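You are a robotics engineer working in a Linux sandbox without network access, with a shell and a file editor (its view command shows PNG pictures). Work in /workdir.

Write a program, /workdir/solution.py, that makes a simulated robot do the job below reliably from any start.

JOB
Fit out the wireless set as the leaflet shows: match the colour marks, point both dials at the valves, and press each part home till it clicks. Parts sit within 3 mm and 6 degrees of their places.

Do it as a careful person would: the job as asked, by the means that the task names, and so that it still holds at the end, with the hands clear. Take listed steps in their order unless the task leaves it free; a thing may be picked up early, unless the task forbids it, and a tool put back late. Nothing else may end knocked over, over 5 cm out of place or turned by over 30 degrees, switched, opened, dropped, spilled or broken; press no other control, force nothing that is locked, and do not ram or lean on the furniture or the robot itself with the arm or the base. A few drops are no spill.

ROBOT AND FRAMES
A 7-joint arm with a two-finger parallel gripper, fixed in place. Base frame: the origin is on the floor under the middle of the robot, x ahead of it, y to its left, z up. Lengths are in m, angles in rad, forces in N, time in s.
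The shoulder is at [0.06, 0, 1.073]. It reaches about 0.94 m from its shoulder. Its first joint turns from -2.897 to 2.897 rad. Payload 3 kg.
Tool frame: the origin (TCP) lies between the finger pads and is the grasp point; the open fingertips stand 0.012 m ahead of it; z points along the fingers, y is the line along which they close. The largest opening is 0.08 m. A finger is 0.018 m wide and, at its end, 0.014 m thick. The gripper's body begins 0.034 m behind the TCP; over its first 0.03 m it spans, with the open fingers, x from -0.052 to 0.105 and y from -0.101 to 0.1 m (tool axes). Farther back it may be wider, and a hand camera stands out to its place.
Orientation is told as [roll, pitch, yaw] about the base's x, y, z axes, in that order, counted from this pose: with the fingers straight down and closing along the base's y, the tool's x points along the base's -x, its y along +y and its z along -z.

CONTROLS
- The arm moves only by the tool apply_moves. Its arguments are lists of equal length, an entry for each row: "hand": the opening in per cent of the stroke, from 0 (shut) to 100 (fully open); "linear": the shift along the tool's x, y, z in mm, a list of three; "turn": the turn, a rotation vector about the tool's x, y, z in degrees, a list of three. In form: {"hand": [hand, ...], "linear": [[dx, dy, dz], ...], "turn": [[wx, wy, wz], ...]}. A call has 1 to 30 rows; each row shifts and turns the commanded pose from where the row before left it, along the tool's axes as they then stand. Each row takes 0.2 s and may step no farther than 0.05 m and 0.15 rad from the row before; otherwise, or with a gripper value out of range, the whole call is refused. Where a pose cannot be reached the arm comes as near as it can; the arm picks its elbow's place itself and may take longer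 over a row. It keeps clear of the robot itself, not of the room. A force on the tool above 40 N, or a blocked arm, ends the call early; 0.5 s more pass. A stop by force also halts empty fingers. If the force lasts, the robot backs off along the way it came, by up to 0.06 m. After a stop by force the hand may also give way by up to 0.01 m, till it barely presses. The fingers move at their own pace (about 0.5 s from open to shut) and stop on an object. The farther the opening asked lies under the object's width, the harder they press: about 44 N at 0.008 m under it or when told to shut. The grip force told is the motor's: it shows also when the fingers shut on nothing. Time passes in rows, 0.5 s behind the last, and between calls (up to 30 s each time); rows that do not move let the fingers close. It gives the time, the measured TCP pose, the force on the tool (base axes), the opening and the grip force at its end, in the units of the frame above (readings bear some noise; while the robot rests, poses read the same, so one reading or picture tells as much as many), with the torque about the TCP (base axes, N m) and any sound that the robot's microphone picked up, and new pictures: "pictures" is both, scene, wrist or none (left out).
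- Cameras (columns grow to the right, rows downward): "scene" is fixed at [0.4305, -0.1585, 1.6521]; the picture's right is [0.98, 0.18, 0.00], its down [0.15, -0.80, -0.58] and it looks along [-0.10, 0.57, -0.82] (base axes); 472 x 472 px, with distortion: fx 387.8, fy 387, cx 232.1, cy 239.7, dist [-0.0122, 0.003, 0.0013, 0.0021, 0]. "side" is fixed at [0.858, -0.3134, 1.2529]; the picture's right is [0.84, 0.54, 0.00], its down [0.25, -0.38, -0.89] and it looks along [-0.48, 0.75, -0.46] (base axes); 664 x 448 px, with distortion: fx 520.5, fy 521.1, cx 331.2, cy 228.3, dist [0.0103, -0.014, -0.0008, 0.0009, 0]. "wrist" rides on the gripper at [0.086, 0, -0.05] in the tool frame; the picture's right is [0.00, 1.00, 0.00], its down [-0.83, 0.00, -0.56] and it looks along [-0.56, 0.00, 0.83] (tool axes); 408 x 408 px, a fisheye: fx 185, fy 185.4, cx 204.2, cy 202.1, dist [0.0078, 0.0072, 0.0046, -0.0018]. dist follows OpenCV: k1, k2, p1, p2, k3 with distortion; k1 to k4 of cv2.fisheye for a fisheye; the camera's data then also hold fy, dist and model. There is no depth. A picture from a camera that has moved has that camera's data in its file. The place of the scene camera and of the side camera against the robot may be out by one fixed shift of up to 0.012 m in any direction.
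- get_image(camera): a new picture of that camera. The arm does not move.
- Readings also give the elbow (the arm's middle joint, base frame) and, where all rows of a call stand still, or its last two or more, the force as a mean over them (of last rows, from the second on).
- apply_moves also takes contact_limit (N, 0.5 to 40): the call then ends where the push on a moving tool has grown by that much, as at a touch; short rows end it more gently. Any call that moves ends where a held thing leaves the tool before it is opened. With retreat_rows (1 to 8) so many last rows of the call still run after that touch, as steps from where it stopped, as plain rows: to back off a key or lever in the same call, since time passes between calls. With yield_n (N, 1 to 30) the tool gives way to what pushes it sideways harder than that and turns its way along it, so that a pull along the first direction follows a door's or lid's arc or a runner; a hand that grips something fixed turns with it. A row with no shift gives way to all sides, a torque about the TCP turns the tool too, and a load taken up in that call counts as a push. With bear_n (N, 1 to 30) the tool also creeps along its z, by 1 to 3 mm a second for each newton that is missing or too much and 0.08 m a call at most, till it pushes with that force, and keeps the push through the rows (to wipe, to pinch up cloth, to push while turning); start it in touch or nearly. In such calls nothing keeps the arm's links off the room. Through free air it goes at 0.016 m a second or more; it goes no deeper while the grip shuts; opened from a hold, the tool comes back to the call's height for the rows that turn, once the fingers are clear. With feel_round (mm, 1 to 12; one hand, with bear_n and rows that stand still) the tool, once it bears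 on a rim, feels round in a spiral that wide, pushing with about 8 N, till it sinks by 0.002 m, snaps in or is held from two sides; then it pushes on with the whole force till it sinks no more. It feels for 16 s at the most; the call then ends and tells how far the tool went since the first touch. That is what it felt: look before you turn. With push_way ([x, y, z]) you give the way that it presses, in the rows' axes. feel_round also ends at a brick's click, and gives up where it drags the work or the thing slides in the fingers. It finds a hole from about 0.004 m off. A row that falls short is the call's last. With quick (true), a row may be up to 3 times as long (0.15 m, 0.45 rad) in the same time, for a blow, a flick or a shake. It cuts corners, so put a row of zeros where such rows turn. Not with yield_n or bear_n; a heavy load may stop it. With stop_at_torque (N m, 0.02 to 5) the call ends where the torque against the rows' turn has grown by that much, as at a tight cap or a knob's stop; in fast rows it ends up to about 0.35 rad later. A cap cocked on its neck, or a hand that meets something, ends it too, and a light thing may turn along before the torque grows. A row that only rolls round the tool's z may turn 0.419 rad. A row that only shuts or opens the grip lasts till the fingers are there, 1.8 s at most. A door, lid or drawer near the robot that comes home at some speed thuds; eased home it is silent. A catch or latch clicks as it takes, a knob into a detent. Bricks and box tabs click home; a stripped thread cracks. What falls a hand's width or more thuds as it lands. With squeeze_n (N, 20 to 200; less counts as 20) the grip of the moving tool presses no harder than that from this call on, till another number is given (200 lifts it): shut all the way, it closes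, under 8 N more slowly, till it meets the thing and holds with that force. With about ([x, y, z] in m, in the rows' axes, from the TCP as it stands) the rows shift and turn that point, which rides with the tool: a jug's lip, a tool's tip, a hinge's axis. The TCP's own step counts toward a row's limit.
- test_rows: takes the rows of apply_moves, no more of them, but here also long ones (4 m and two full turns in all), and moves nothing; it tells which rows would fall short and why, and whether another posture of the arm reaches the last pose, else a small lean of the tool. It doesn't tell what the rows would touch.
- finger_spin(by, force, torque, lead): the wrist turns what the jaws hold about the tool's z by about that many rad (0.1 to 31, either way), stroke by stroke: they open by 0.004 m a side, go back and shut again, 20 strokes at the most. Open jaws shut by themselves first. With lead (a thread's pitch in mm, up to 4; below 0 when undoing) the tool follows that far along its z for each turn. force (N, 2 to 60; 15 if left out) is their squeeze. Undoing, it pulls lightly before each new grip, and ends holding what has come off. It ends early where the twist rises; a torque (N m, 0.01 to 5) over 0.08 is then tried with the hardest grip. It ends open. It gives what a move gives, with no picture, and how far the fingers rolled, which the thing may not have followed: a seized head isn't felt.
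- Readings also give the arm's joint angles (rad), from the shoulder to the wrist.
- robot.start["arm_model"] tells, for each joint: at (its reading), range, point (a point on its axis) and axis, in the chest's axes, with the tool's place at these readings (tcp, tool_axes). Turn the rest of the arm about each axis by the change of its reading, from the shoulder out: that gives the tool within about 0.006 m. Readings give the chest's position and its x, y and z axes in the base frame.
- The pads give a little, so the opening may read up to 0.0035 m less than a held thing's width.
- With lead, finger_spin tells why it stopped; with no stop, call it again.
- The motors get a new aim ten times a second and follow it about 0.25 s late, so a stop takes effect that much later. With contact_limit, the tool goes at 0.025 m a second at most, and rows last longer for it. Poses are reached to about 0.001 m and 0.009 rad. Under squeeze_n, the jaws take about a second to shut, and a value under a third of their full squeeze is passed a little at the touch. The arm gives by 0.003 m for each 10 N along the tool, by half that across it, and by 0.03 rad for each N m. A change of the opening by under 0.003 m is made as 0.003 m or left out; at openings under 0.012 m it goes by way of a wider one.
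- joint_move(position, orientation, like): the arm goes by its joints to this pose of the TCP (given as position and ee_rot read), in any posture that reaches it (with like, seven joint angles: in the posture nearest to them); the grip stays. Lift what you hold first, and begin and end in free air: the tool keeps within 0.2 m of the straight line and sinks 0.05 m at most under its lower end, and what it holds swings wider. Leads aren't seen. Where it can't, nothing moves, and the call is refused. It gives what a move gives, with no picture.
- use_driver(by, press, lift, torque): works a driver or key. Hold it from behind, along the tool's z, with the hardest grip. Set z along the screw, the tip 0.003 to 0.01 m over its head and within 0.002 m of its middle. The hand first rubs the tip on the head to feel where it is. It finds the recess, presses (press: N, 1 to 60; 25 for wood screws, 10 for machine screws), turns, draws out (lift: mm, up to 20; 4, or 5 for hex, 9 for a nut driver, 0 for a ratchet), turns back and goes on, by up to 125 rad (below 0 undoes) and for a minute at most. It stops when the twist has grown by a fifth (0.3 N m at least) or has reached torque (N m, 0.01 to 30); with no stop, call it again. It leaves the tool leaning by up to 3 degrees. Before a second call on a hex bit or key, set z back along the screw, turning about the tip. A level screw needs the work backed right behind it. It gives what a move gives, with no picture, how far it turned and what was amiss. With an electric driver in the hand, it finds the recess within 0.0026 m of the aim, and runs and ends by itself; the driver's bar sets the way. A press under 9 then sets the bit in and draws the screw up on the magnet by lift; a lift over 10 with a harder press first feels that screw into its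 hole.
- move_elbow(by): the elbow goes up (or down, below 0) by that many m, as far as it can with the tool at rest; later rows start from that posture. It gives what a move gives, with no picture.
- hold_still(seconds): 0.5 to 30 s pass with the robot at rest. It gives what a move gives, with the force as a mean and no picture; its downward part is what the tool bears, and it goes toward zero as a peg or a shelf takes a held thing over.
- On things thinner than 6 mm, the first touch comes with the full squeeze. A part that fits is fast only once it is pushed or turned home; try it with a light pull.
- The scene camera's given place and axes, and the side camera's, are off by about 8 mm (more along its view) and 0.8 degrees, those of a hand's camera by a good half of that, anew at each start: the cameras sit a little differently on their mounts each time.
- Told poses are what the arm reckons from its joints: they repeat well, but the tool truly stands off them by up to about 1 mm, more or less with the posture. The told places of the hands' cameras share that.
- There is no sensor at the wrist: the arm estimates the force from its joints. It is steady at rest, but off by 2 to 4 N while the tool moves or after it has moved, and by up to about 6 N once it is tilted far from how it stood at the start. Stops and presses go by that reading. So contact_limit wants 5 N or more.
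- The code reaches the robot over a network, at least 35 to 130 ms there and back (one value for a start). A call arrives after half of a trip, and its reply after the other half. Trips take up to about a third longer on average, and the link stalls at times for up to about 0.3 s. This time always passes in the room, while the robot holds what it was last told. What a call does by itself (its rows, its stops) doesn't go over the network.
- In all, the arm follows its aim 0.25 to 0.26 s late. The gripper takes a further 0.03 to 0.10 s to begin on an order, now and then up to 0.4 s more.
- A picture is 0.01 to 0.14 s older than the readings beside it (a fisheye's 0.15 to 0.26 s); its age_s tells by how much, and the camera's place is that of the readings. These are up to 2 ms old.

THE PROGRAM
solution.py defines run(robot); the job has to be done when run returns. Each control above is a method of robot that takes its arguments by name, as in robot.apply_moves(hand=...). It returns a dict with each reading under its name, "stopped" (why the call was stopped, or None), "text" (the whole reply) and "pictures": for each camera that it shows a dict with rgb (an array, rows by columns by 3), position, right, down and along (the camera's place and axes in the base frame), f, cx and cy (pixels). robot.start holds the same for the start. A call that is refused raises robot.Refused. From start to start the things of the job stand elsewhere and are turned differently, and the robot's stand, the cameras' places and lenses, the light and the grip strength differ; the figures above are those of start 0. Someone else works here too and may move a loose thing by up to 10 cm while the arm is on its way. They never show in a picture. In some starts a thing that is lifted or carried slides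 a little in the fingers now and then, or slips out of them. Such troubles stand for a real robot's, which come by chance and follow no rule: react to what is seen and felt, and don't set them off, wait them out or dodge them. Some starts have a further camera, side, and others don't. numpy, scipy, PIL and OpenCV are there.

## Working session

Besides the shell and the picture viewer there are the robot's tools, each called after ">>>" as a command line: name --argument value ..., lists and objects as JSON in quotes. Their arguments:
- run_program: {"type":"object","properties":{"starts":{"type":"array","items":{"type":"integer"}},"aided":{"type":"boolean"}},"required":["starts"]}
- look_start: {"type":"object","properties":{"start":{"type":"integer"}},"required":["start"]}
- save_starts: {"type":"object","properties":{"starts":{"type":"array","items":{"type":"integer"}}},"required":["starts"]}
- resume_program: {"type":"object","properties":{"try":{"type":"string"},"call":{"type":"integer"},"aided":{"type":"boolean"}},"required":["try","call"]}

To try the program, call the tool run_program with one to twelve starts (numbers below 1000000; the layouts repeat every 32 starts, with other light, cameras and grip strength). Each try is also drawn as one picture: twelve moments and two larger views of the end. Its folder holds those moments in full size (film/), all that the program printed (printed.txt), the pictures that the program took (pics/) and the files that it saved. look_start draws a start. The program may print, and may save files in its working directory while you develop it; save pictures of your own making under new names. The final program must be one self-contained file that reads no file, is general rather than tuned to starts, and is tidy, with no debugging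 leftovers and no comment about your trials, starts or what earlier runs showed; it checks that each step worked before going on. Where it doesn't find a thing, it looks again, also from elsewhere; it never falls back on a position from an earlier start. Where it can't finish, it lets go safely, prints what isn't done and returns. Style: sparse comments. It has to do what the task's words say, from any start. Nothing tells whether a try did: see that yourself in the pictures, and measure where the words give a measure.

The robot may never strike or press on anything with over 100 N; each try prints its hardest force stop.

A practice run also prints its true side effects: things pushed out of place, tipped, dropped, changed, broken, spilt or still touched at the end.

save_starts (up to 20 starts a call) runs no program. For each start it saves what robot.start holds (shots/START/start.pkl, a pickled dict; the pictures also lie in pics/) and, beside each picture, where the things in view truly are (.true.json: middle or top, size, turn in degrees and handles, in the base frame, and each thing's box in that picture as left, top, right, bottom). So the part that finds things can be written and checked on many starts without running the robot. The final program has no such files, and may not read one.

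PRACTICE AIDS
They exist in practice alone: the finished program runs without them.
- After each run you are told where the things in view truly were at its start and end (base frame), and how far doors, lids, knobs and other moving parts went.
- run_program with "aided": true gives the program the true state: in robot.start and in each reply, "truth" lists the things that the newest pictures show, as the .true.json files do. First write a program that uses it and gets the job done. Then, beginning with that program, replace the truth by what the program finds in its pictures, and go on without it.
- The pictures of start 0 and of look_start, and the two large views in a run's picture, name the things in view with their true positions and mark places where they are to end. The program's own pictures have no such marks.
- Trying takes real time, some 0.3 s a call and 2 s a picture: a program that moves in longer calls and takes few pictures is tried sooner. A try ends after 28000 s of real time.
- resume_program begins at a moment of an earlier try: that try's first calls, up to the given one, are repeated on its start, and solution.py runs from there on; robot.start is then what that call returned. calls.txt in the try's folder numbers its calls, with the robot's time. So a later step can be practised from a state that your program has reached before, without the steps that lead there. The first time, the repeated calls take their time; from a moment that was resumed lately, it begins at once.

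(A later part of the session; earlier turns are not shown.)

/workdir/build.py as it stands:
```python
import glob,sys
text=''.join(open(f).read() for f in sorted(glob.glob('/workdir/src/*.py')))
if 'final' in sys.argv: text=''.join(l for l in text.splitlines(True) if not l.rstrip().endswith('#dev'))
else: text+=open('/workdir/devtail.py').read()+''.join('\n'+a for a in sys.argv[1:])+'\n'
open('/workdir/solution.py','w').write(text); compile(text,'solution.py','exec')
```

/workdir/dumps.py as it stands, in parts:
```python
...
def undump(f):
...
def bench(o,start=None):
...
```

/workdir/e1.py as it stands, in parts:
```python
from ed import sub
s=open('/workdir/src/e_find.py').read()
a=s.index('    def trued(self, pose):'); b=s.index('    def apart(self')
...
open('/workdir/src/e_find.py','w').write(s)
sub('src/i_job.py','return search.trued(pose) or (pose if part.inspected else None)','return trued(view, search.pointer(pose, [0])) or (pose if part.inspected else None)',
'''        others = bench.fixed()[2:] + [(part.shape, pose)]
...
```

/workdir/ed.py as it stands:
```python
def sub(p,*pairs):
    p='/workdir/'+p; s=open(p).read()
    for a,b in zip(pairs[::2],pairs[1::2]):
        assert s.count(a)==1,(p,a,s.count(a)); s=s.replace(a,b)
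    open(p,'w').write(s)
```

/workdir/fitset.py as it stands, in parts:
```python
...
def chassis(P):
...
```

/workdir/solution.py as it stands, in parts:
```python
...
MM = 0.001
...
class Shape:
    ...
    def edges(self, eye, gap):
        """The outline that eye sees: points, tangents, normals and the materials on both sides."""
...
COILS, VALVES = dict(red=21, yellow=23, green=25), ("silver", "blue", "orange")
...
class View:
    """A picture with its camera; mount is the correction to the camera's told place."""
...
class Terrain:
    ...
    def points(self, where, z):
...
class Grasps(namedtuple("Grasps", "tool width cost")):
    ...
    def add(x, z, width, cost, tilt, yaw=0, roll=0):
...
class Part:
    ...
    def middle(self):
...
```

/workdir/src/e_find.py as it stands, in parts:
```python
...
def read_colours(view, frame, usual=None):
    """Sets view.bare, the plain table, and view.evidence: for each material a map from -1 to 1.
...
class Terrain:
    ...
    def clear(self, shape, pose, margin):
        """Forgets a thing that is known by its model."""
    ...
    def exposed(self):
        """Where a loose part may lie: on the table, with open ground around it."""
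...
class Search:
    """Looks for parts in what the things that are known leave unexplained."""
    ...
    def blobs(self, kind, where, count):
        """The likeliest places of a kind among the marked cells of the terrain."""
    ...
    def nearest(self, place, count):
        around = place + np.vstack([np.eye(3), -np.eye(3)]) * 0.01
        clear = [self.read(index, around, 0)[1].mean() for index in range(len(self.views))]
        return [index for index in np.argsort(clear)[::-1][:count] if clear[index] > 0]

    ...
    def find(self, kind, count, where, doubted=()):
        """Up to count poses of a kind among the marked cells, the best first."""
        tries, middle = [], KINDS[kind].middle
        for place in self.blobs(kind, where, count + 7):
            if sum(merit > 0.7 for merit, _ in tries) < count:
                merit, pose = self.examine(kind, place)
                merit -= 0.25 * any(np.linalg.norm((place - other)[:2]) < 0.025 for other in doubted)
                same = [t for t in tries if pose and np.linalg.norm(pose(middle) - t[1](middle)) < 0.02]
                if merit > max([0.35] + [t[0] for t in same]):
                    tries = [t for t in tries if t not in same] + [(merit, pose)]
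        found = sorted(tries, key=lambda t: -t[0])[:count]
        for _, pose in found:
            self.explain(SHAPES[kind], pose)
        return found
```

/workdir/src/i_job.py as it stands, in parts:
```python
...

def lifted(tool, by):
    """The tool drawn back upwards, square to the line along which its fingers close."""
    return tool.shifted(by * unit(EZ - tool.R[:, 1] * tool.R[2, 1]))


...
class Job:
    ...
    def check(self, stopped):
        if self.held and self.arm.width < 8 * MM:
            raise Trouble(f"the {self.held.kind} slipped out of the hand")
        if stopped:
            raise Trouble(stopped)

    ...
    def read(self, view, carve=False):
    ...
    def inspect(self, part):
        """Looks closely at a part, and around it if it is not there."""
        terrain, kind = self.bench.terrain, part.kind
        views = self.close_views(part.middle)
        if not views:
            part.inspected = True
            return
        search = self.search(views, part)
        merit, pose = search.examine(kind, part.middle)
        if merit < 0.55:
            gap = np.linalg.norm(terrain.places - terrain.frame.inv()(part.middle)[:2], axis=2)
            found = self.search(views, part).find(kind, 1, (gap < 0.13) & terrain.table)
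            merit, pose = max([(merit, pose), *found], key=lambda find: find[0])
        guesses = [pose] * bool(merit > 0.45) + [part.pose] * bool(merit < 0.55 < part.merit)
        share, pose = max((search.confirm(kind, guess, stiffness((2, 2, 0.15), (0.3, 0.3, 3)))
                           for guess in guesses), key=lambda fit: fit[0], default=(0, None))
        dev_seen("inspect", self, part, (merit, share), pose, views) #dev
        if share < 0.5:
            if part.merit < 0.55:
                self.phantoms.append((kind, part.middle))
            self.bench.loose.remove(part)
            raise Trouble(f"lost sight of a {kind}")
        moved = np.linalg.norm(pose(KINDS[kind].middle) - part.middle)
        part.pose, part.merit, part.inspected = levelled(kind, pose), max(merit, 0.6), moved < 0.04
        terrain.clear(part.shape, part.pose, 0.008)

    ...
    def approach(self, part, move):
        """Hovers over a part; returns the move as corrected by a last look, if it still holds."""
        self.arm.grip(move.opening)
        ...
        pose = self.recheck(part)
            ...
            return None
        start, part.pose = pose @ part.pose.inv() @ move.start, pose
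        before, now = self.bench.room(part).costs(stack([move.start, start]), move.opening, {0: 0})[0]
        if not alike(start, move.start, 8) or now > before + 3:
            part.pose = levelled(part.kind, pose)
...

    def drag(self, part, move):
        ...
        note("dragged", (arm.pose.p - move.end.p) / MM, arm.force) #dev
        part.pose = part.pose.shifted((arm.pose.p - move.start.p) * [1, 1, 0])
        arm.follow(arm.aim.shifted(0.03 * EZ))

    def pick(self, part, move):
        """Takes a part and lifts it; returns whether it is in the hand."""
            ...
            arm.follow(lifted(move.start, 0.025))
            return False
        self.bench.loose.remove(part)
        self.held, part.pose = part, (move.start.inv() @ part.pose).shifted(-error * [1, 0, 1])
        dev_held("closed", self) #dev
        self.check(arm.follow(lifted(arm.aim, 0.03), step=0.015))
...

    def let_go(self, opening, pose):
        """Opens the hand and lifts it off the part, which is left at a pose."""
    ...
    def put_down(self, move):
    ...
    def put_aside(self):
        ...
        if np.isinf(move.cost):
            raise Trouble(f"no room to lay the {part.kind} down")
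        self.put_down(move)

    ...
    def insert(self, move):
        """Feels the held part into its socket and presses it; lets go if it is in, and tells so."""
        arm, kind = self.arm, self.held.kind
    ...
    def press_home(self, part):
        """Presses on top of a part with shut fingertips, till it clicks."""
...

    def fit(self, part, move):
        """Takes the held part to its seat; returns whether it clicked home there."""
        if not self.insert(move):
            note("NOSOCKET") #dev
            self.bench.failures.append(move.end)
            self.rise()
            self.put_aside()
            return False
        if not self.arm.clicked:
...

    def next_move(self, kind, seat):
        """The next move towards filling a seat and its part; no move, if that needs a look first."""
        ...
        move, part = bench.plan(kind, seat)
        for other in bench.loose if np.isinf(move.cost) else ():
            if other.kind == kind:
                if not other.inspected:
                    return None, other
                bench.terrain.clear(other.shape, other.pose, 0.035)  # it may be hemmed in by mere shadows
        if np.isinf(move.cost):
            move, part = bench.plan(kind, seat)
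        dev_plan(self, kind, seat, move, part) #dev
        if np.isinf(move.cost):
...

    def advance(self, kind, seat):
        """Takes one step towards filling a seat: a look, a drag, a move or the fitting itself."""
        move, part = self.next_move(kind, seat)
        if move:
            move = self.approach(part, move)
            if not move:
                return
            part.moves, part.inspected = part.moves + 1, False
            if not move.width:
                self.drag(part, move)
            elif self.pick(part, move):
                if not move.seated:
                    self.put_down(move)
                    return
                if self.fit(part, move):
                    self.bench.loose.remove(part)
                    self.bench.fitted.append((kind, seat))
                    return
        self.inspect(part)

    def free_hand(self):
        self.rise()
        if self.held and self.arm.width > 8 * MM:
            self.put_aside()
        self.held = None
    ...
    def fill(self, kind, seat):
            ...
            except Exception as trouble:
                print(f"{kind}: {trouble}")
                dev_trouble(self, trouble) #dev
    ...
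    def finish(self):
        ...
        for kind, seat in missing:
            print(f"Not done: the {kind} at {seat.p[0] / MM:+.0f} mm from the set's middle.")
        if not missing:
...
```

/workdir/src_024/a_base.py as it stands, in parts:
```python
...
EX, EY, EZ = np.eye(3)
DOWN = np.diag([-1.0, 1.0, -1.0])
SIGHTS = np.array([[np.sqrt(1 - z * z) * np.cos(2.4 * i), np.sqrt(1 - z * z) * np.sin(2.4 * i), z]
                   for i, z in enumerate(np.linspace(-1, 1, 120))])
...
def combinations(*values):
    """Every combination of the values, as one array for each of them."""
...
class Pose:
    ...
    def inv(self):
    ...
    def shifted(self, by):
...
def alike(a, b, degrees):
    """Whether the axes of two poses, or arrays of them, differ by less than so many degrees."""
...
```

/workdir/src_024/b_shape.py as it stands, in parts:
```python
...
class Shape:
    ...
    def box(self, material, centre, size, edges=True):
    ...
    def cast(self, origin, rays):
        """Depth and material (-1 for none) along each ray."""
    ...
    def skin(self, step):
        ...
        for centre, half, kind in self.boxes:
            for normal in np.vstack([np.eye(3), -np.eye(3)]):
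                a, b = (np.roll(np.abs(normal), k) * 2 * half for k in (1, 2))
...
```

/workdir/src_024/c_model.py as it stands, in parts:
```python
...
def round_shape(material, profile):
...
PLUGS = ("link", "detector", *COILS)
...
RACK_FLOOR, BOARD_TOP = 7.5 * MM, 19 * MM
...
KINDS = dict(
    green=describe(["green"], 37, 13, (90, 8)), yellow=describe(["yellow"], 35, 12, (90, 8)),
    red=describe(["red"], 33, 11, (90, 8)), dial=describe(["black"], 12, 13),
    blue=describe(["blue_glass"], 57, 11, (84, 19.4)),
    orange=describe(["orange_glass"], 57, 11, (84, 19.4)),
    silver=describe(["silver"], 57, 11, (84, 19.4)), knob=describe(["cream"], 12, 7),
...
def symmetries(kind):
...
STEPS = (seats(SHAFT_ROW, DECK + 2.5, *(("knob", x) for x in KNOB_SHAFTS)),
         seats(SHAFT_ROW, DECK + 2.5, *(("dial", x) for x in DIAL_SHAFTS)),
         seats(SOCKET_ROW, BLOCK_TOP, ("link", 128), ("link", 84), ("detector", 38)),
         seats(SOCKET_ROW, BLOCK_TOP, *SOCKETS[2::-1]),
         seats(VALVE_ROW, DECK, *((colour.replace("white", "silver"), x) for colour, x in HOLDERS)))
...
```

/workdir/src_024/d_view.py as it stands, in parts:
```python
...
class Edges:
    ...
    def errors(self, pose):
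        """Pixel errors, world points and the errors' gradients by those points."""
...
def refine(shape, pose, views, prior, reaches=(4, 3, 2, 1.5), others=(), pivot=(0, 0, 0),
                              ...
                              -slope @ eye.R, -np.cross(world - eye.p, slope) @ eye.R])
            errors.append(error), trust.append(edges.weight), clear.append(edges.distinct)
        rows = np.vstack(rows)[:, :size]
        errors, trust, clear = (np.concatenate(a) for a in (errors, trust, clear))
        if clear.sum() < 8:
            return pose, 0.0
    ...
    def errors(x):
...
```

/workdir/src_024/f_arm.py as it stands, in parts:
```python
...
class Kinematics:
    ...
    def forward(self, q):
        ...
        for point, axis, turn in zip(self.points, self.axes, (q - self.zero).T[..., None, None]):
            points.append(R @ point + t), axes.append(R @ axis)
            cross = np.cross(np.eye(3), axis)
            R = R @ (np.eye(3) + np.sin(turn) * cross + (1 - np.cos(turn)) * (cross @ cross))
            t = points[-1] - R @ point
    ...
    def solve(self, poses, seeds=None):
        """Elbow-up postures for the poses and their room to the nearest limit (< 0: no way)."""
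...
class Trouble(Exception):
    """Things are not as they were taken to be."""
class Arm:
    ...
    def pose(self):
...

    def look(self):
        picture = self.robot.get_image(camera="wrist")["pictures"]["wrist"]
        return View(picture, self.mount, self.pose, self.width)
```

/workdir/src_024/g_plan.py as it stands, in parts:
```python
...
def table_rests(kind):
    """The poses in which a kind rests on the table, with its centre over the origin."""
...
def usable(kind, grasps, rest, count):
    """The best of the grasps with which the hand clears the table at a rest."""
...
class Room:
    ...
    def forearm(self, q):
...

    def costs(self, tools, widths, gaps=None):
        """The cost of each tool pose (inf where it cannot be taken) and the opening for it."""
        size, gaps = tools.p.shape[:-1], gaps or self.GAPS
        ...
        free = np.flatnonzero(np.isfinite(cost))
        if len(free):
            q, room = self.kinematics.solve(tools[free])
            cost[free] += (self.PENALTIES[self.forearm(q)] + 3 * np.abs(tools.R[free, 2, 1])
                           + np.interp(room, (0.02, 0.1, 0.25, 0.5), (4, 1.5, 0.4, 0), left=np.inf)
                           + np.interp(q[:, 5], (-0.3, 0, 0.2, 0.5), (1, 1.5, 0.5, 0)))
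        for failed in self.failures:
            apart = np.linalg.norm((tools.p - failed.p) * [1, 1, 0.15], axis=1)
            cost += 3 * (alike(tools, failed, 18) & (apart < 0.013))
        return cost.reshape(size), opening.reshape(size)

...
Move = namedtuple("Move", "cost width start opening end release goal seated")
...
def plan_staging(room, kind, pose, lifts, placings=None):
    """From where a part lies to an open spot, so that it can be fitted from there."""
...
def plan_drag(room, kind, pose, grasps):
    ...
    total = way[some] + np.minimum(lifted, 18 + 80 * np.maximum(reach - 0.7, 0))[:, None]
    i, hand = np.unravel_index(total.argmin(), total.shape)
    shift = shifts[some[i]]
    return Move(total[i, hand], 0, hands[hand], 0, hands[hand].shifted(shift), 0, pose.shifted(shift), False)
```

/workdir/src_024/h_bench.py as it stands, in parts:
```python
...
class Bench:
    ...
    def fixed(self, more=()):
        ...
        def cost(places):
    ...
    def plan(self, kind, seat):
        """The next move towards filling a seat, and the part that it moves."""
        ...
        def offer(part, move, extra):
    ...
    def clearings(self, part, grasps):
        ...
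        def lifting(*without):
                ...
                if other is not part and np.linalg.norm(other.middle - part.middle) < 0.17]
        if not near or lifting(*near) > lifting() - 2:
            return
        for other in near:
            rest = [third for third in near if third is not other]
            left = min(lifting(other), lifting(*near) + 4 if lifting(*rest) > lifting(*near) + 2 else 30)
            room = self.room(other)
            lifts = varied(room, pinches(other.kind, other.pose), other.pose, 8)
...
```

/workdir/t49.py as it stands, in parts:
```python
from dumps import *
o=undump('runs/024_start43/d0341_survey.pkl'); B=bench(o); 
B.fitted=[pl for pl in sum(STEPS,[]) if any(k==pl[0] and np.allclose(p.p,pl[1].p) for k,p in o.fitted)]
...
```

View /workdir/v/a.png

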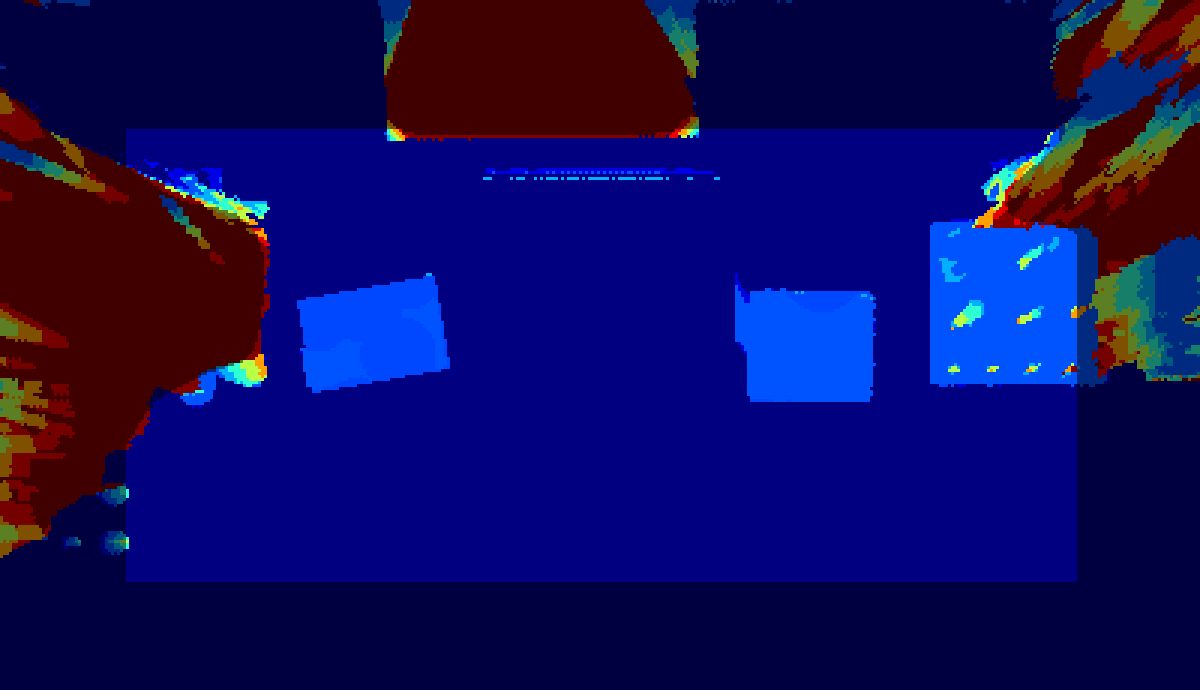

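```bash
cd /workdir; cat > e2.py <<'EOF'
from ed import sub
sub('src/g_plan.py','''        if len(free):
            q, room = self.kinematics.solve(tools[free])
            cost[free] += (self.PENALTIES[self.forearm(q)] + 3 * np.abs(tools.R[free, 2, 1])
                           + np.interp(room, (0.02, 0.1, 0.25, 0.5), (4, 1.5, 0.4, 0), left=np.inf)
                           + np.interp(q[:, 5], (-0.3, 0, 0.2, 0.5), (1, 1.5, 0.5, 0)))
        for failed in self.failures:
            apart = np.linalg.norm((tools.p - failed.p) * [1, 1, 0.15], axis=1)
            cost += 3 * (alike(tools, failed, 18) & (apart < 0.013))
''','''        if len(free):
            cost[free] += self.strain(tools[free]) + 3 * np.abs(tools.R[free, 2, 1])
        for failed in self.failures:
            near = np.linalg.norm((tools.p - failed.p) * [1, 1, 0.15], axis=1) < 0.013
            cost += near * (2 * alike(tools, failed, 18) + (np.abs(tools.R[:, :, 1] @ failed.R[:, 1]) > 0.97))
''','''    def costs(self, tools, widths, gaps=None):
''','''    def strain(self, tools):
        """What the arm's postures at these poses cost; it must also get just above them."""
        q, room = self.kinematics.solve(tools)
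        tight = np.flatnonzero((room > 0) & (np.minimum(room, q[:, 5] - 0.2) < 0.3))
        if len(tight):
            above = self.kinematics.solve(tools[tight].shifted(0.04 * EZ))[1]
            room[tight[above < 0.01]] = -1
        return (self.PENALTIES[self.forearm(q)] + 3 * np.abs(q[:, 2])
                + np.interp(room, (0.02, 0.1, 0.25, 0.5), (4, 1.5, 0.4, 0), left=np.inf)
                + np.interp(q[:, 5], (0, 0.2, 0.5), (2.5, 0.6, 0)))

    def costs(self, tools, widths, gaps=None):
''')
sub('src/e_find.py','''        tries, middle = [], KINDS[kind].middle
        for place in self.blobs(kind, where, count + 7):
            if sum(merit > 0.7 for merit, _ in tries) < count:
''','''        tries, middle = [], KINDS[kind].middle
        on_set = where & (self.solid > self.terrain.BOARD)
        for place in self.blobs(kind, where, count + 9) + self.blobs(kind, on_set, 3):
            if sum(merit > 0.7 for merit, _ in tries) < count:
''')
sub('src/i_job.py','''        for other in bench.loose if np.isinf(move.cost) else ():
            if other.kind == kind:
                if not other.inspected:
                    return None, other
                bench.terrain.clear(other.shape, other.pose, 0.035)  # it may be hemmed in by mere shadows
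        if np.isinf(move.cost):
            move, part = bench.plan(kind, seat)
''','''        wanted = [other for other in bench.loose if other.kind == kind]
        unseen = [other for other in wanted if not other.inspected]
        if unseen and (np.isinf(move.cost) or part not in wanted):
            return None, unseen[0]
        if np.isinf(move.cost):
            for other in wanted:  # it may be hemmed in by mere shadows
                bench.terrain.clear(other.shape, other.pose, 0.035)
            move, part = bench.plan(kind, seat)
''','''            part.moves, part.inspected = part.moves + 1, False
''','''            part.inspected = False
''','''        part.pose = part.pose.shifted((arm.pose.p - move.start.p) * [1, 1, 0])
''','''        part.pose = part.pose.shifted((arm.pose.p - move.start.p) * [1, 1, 0])
        part.moves += 1
''','''        part.pose = pose
        self.bench.loose.append(part)
''','''        part.pose, part.moves = pose, part.moves + 1
        self.bench.loose.append(part)
''')
EOF
python3 e2.py; sed -n '/def explain/,/^$/p' src/e_find.py; cat > t50.py <<'EOF'
from dumps import *
o=undump('runs/024_start43/d0341_survey.pkl'); B=bench(o); 
B.fitted=[pl for pl in sum(STEPS,[]) if any(k==pl[0] and np.allclose(p.p,pl[1].p) for k,p in o.fitted)]
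for v in o.views: read_colours(v,o.terrain.frame,o.colour)
S=Search(o.views,o.terrain,B.fixed()); where=o.terrain.exposed(); on=S.solid>o.terrain.BOARD
print(on.sum()*16,318*208)
cv2.imwrite('v/a.png',cv2.resize(np.uint8(on.T[::-1]*255),None,fx=2,fy=2,interpolation=cv2.INTER_NEAREST))
t=time.time(); print([(m,o.chassis.inv()(p.p)*1000) for m,p in S.find('link',1,where)],time.time()-t)
print(S.blobs('link',on&False,3))
EOF
python3 t50.py; python3 t47.py | grep -A3 runs
```

```text
    def explain(self, shape, pose):
        self.known.append((shape, pose))
        if shape is SET:
            cells = self.terrain.cells(pose(SET.skin(3)[0]))
            self.solid[cells], self.ground[cells] = DECK * MM, BLOCK_TOP * MM
        for view, depth, claimed in zip(self.views, self.depth, self.claimed):
            at, distance, material = paint(view, shape, pose)
            fits = np.zeros_like(claimed)
            fits[at] = np.maximum(view.evidence[(material, *at)], 0.3)
            depth[at] = np.minimum(depth[at], distance)
            np.maximum(claimed, cv2.dilate(fits, disc(1)), out=claimed)

68688 66144
[(np.float64(0.6988706188760674), array([127.4,   4.9,  55. ]))] 6.186311483383179
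[]
runs/024_start20/d0347_inspect.pkl 3.7369948782222355 [-2.86 -1.73 -2.86  0.1  -2.86 -0.58 -3.65] [2.86 1.73 2.86 3.04 2.86 3.12 2.08]
[[-0.41  0.39 -0.01  2.25 -0.62  0.63 -0.94]
 [-0.29  0.5  -0.01  2.38 -1.3   0.82 -0.37]
 [-0.29  0.38 -0.01  2.43 -1.24  0.84 -0.45]] [0.78 0.66 0.61]
--
runs/024_start29/d0328_inspect.pkl 2.587681917892657 [-2.86 -1.73 -2.86  0.1  -2.86 -0.58 -3.65] [2.86 1.73 2.86 3.04 2.86 3.12 2.08]
[[-0.16  0.3  -0.    2.47 -0.84  0.8  -0.49]
 [-0.48  0.45 -0.01  2.44 -0.94  0.73 -3.52]
 [-0.48  0.32 -0.    2.48 -0.87  0.78 -3.6 ]] [0.56 0.13 0.05]
--
runs/024_start31/d0358_inspect.pkl 7.735223402274532 [-2.86 -1.73 -2.86  0.1  -2.86 -0.58 -3.65] [2.86 1.73 2.86 3.04 2.86 3.12 2.08]
[[ 1.06  0.4   0.    2.17  0.    0.58  0.54]
 [ 1.22  0.63 -0.01  2.17 -1.49  0.88 -0.44]
 [ 1.22  0.52 -0.01  2.22 -1.45  0.89 -0.51]] [0.86 0.87 0.82]
--
runs/024_start31/d0416_inspect.pkl 7.733913251040458 [-2.86 -1.73 -2.86  0.1  -2.86 -0.58 -3.65] [2.86 1.73 2.86 3.04 2.86 3.12 2.08]
[[ 0.51  0.4  -0.    2.17 -0.01  0.58  0.52]
 [ 0.65  0.56 -0.02  2.3  -1.6   0.86 -0.35]
 [ 0.64  0.45 -0.01  2.36 -1.55  0.86 -0.43]] [0.87 0.73 0.68]
```

```bash
cd /workdir; grep -h " align " runs/02[124]_*/log.txt | sed 's/.* align \([a-z]*\) \([0-9.]*\) .* set \([0-9.]*\) .*/\1 \2 \3/' > /tmp/al.txt; sort -k3 -n /tmp/al.txt | head -12; echo; sort -k2 -n /tmp/al.txt | head -12; wc -l /tmp/al.txt; grep -h relocate runs/02[124]_*/log.txt | awk '{print $4}' | sort -n | head -5; ls runs/024_start30 | grep -v "pkl\|png"; cat runs/024_start30/printed.txt
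```

```text
link 0.77 0.18
link 0.74 0.37
link 0.62 0.39
link 0.84 0.39
link 0.73 0.41
link 0.67 0.42
blue 0.79 0.44
link 0.68 0.45
link 0.45 0.46
link 0.68 0.46
detector 0.67 0.48
link 0.6 0.48

silver 0.1 0.67
silver 0.19 0.62
silver 0.32 0.6
silver 0.36 0.68
silver 0.39 0.71
yellow 0.41 0.61
knob 0.45 0.77
link 0.45 0.46
silver 0.45 0.71
silver 0.45 0.73
yellow 0.47 0.78
yellow 0.48 0.75
547 /tmp/al.txt
0.71
0.71
0.72
0.72
0.72
calls.txt
film
log.txt
pics
printed.txt
solution.py
link: the link slipped out of the hand
red: the red slipped out of the hand
All parts clicked home.
```

```bash
cd /workdir; cat > e3.py <<'EOF'
from ed import sub
s=open('/workdir/src/i_job.py').read()
a=s.index('    def fit(self, part, move):'); b=s.index('    def next_move(')
s=s[:a]+'''    def fit(self, part, move):
        """Takes the held part to its seat; returns whether it clicked home there."""
        self.insert(move)
        if not self.arm.clicked:
            self.press_home(part)
        return self.arm.clicked

'''+s[b:]
a=s.index('    def advance(self'); b=s.index('    def free_hand(')
s=s[:a]+'''    def advance(self, kind, seat):
        """Takes one step towards filling a seat: a look, a drag, a move or the fitting itself."""
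        move, part = self.next_move(kind, seat)
        if move is None:
            self.inspect(part)
            return
        move = self.approach(part, move)
        if move is None:
            return
        part.inspected = False
        if not move.width:
            self.drag(part, move)
            self.inspect(part)
        elif not self.pick(part, move):
            self.inspect(part)
        elif not move.seated:
            self.put_down(move)
        elif self.fit(part, move):
            self.bench.loose.remove(part)
            self.bench.fitted.append((kind, seat))
        else:
            self.inspect(part)

'''+s[b:]
open('/workdir/src/i_job.py','w').write(s)
sub('src/i_job.py','''        """Feels the held part into its socket and presses it; lets go if it is in, and tells so."""''',
'''        """Feels the held part into its socket, presses it and lets go."""''',
'''            return False
        self.let_go(move.release, seat)
        return True
''','''            self.bench.failures.append(move.end)
            raise Trouble("it did not go into its socket")
        self.let_go(move.release, seat)
''',
'raise Trouble(f"the {self.held.kind} slipped out of the hand")','raise Trouble("a part slipped out of the hand")',
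'raise Trouble(f"lost sight of a {kind}")','raise Trouble("a part is not where it was seen")',
'raise Trouble(f"no room to lay the {part.kind} down")','raise Trouble("no room to lay a part down")',
'print(f"{kind}: {trouble}")','print(f"While fitting the {title(kind)}: {trouble}")',
'''print(f"Not done: the {kind} at {seat.p[0] / MM:+.0f} mm from the set's middle.")''','''print(f"Not done: the {title(kind)}, {seat.p[0] / MM:+.0f} mm from the set's middle.")''',
'''def lifted(tool, by):''','''def title(kind):
    return kind + (" coil" if kind in COILS else " valve" if kind in VALVES else "")


def lifted(tool, by):''')
sub('src/d_view.py','''            errors.append(error), trust.append(edges.weight), clear.append(edges.distinct)
''','''            errors.append(error)
            trust.append(edges.weight)
            clear.append(edges.distinct)
''')
sub('src/f_arm.py','''            points.append(R @ point + t), axes.append(R @ axis)
''','''            points.append(R @ point + t)
            axes.append(R @ axis)
''')
EOF
python3 e3.py; python3 build.py final; awk 'length>104{print FILENAME":"FNR": "length": "$0}' solution.py; python3 -m pyflakes solution.py 2>&1 | head; python3 - <<'EOF'
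import re,ast
s=open('/workdir/solution.py').read(); t=ast.parse(s)
names=set()
for n in ast.walk(t):
    if isinstance(n,(ast.FunctionDef,ast.ClassDef)): names.add(n.name)
    if isinstance(n,ast.Name) and isinstance(n.ctx,ast.Store): names.add(n.id)
    if isinstance(n,ast.Attribute) and isinstance(n.ctx,ast.Store): names.add(n.attr)
    if isinstance(n,ast.alias): names.add(n.asname or n.name)
print([n for n in names if len(re.findall(r'\b'+n+r'\b',s))<2])
for f in ast.walk(t):
    if isinstance(f,ast.FunctionDef):
        st={n.id for n in ast.walk(f) if isinstance(n,ast.Name) and isinstance(n.ctx,ast.Store)}|{a.arg for a in f.args.args}
        ld={n.id for n in ast.walk(f) if isinstance(n,ast.Name) and isinstance(n.ctx,ast.Load)}
        u=st-ld-{'_','self'}
        if u: print(f.name,u)
EOF
```

```text
solution.py:211: 106:         good = (self.cast(eye, rays)[0] > distance - 0.8 * MM) & (np.abs((rays * tangents).sum(1)) < 0.95)
solution.py:251: 106:         return (depth > 1 - 0.3 * MM).reshape(len(SIGHTS), -1) * np.maximum(SIGHTS @ normals.T, 0) * areas
solution.py:337: 107:     knob=round_shape("cream", [(0, 0), (12.3, 0), (12.3, 4), (10.7, 5), (10.7, 18), (7, 21.5), (0, 21.5)]),
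solution.py:338: 106:     dial=round_shape("black", [(0, 0), (26.7, 0), (26.7, 2.4), (16, 6), (16, 22.3), (14, 24.5), (0, 24.5)]
solution.py:684: 108:     base, leeway = (np.array([4.8, 0, 0]), [1, 0.25, 0.25]) if usual is None else (usual, [0.8, 0.14, 0.14])
solution.py:1007: 116:             upright = upright._replace(height=KINDS[kind].middle[2] + (RACK_FLOOR if kind in VALVES else BOARD_TOP))
solution.py:1236: 105:     stalk = np.linspace((30, 0, -95), (88, 0, -70), 10)[:, None] + 6 * np.vstack([np.eye(3), -np.eye(3)])
solution.py:1423: 110:             cost += near * (2 * alike(tools, failed, 18) + (np.abs(tools.R[:, :, 1] @ failed.R[:, 1]) > 0.97))
solution.py:1452: 107:         way = np.vstack([np.linspace(a, b, int(np.abs(a - b).max() / 0.04) + 2) for a, b in zip(q, q[1:])])
solution.py:1531: 109:             again = room.costs((goals[some, None] @ symmetries(kind))[:, :, None] @ then.tool, then.width)[0]
solution.py:1560: 109:     which, yaw, tilt = combinations(range(len(places)), range(0, 360, 15), (0, 10, 20, 30, 40, 48, -10, -20))
solution.py:1569: 111:     if points[:, 2].min() > room.terrain.frame.p[2] + 12 * MM or pose.R[2, 2] > 0.9 and kind in PLUGS + VALVES:
solution.py:1596: 111:     way = 0.6 * np.maximum(way, starts) + 0.1 * (way + starts) + np.linalg.norm(shifts, axis=1)[:, None] / 0.08
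solution.py:1606: 109:     return Move(total[i, hand], 0, hands[hand], 0, hands[hand].shifted(shift), 0, pose.shifted(shift), False)
solution.py:1647: 112:                 total += min(usable(kind, placings, rest, 1).cost.min(initial=50) for rest in table_rests(kind))
solution.py:1674: 105:             offer(part, plan_staging(room, kind, part.pose, lifts, placings), 2 + 2 * part.moves - least)
solution.py:1697: 105:             left = min(lifting(other), lifting(*near) + 4 if lifting(*rest) > lifting(*near) + 2 else 30)
solution.py:1810: 107:                 pictures = {name: self.robot.get_image(camera=name)["pictures"][name] for name in pictures}
python3.13: No module named pyflakes
['run', '__matmul__', '__getitem__', '__call__']
```

```bash
cd /workdir; cat > e4.py <<'EOF'
from ed import sub
sub('src/b_shape.py','''        good = (self.cast(eye, rays)[0] > distance - 0.8 * MM) & (np.abs((rays * tangents).sum(1)) < 0.95)
''','''        good = self.cast(eye, rays)[0] > distance - 0.8 * MM
        good &= np.abs((rays * tangents).sum(1)) < 0.95
''','''        return (depth > 1 - 0.3 * MM).reshape(len(SIGHTS), -1) * np.maximum(SIGHTS @ normals.T, 0) * areas
''','''        visible = (depth > 1 - 0.3 * MM).reshape(len(SIGHTS), -1)
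        return visible * np.maximum(SIGHTS @ normals.T, 0) * areas
''')
sub('src/c_model.py','''    knob=round_shape("cream", [(0, 0), (12.3, 0), (12.3, 4), (10.7, 5), (10.7, 18), (7, 21.5), (0, 21.5)]),
    dial=round_shape("black", [(0, 0), (26.7, 0), (26.7, 2.4), (16, 6), (16, 22.3), (14, 24.5), (0, 24.5)]
                     ).box("white", (0, 7, 24.5), (2.5, 14, 0.2)),
''','''    knob=round_shape("cream", [(0, 0), (12.3, 0), (12.3, 4), (10.7, 5), (10.7, 18), (7, 21.5),
                               (0, 21.5)]),
    dial=round_shape("black", [(0, 0), (26.7, 0), (26.7, 2.4), (16, 6), (16, 22.3), (14, 24.5),
                               (0, 24.5)]).box("white", (0, 7, 24.5), (2.5, 14, 0.2)),
''')
sub('src/e_find.py','''    base, leeway = (np.array([4.8, 0, 0]), [1, 0.25, 0.25]) if usual is None else (usual, [0.8, 0.14, 0.14])
''','''    base, leeway = usual, [0.8, 0.14, 0.14]
    if usual is None:
        base, leeway = np.array([4.8, 0, 0]), [1, 0.25, 0.25]
''','''            upright = upright._replace(height=KINDS[kind].middle[2] + (RACK_FLOOR if kind in VALVES else BOARD_TOP))
''','''            stand = RACK_FLOOR if kind in VALVES else BOARD_TOP
            upright = upright._replace(height=KINDS[kind].middle[2] + stand)
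''')
sub('src/g_plan.py','''    stalk = np.linspace((30, 0, -95), (88, 0, -70), 10)[:, None] + 6 * np.vstack([np.eye(3), -np.eye(3)])
''','''    stalk = np.linspace((30, 0, -95), (88, 0, -70), 10)[:, None] + 6 * AROUND
''','''            cost += near * (2 * alike(tools, failed, 18) + (np.abs(tools.R[:, :, 1] @ failed.R[:, 1]) > 0.97))
''','''            parallel = np.abs(tools.R[:, :, 1] @ failed.R[:, 1]) > 0.97
            cost += near * (parallel + 2 * alike(tools, failed, 18))
''','''        way = np.vstack([np.linspace(a, b, int(np.abs(a - b).max() / 0.04) + 2) for a, b in zip(q, q[1:])])
''','''        way = np.vstack([np.linspace(a, b, int(np.abs(a - b).max() / 0.04) + 2)
                         for a, b in zip(q, q[1:])])
''','''            again = room.costs((goals[some, None] @ symmetries(kind))[:, :, None] @ then.tool, then.width)[0]
''','''            twins = goals[some, None] @ symmetries(kind)
            again = room.costs(twins[:, :, None] @ then.tool, then.width)[0]
''','''    which, yaw, tilt = combinations(range(len(places)), range(0, 360, 15), (0, 10, 20, 30, 40, 48, -10, -20))
''','''    which, yaw, tilt = combinations(range(len(places)), range(0, 360, 15),
                                    (0, 10, 20, 30, 40, 48, -10, -20))
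''','''    if points[:, 2].min() > room.terrain.frame.p[2] + 12 * MM or pose.R[2, 2] > 0.9 and kind in PLUGS + VALVES:
''','''    standing = pose.R[2, 2] > 0.9 and kind in PLUGS + VALVES
    if standing or points[:, 2].min() > room.terrain.frame.p[2] + 12 * MM:
''','''    way = 0.6 * np.maximum(way, starts) + 0.1 * (way + starts) + np.linalg.norm(shifts, axis=1)[:, None] / 0.08
''','''    way = 0.6 * np.maximum(way, starts) + 0.1 * (way + starts)
    way += np.linalg.norm(shifts, axis=1)[:, None] / 0.08
''','''    i, hand = np.unravel_index(total.argmin(), total.shape)
    shift = shifts[some[i]]
    return Move(total[i, hand], 0, hands[hand], 0, hands[hand].shifted(shift), 0, pose.shifted(shift), False)
''','''    i, j = np.unravel_index(total.argmin(), total.shape)
    hand, shift = hands[j], shifts[some[i]]
    return Move(total[i, j], 0, hand, 0, hand.shifted(shift), 0, pose.shifted(shift), False)
''')
sub('src/a_base.py','''DOWN = np.diag''','''AROUND = np.vstack([np.eye(3), -np.eye(3)])
DOWN = np.diag''')
sub('src/b_shape.py','for normal in np.vstack([np.eye(3), -np.eye(3)]):','for normal in AROUND:')
sub('src/e_find.py','''        around = place + np.vstack([np.eye(3), -np.eye(3)]) * 0.01
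''','''        around = place + 0.01 * AROUND
''')
sub('src/h_bench.py','''                total += min(usable(kind, placings, rest, 1).cost.min(initial=50) for rest in table_rests(kind))
''','''                total += min(usable(kind, placings, rest, 1).cost.min(initial=50)
                             for rest in table_rests(kind))
''','''            offer(part, plan_staging(room, kind, part.pose, lifts, placings), 2 + 2 * part.moves - least)
''','''            offer(part, plan_staging(room, kind, part.pose, lifts, placings),
                  2 + 2 * part.moves - least)
''','''            rest = [third for third in near if third is not other]
            left = min(lifting(other), lifting(*near) + 4 if lifting(*rest) > lifting(*near) + 2 else 30)
''','''            in_the_way = lifting(*(third for third in near if third is not other)) > cleared + 2
            left = min(lifting(other), cleared + 4 if in_the_way else 30)
''','''        if not near or lifting(*near) > lifting() - 2:
            return
''','''        cleared = lifting(*near)
        if cleared > lifting() - 2:
            return
''')
sub('src/i_job.py','''                pictures = {name: self.robot.get_image(camera=name)["pictures"][name] for name in pictures}
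''','''                pictures = {name: self.arm.picture(name) for name in pictures}
''')
sub('src/f_arm.py','''    def look(self):
        picture = self.robot.get_image(camera="wrist")["pictures"]["wrist"]
        return View(picture, self.mount, self.pose, self.width)
''','''    def picture(self, camera):
        return self.robot.get_image(camera=camera)["pictures"][camera]

    def look(self):
        return View(self.picture("wrist"), self.mount, self.pose, self.width)
''')
EOF
python3 e4.py; python3 build.py final; awk 'length>104{print FILENAME":"FNR": "length": "$0}' solution.py; python3 t43.py | head -3; python3 t50.py; sed -n '/def locate/,/^$/p' solution.py
```

```text
0.7481615542537794
6
0.7766256332397461
68688 66144
[(np.float64(0.6988706188760674), array([127.4,   4.9,  55. ]))] 6.526997089385986
[]
    def locate(self):
        """Finds the set, and with it how the hand's camera sits."""
        pictures = self.robot.start["pictures"]
        for attempt, table in enumerate((0.74, 0.74, 0.71, 0.77)):
            if attempt:
                pictures = {name: self.arm.picture(name) for name in pictures}
            views = [View(picture) for name, picture in pictures.items() if name == "scene" or attempt]
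            near, _ = max((find_set(view, table, find_set(view, table)[0]) for view in views),
                          key=lambda found: found[1])
            chassis = calibrate(self.tour(near, ROUND_THE_SET), near)
            if chassis:
                self.bench = Bench(self.kinematics, chassis)
                return
        raise Trouble("the set was not found")
```

```bash
cd /workdir; python3 build.py
```

```text
(no output)
```

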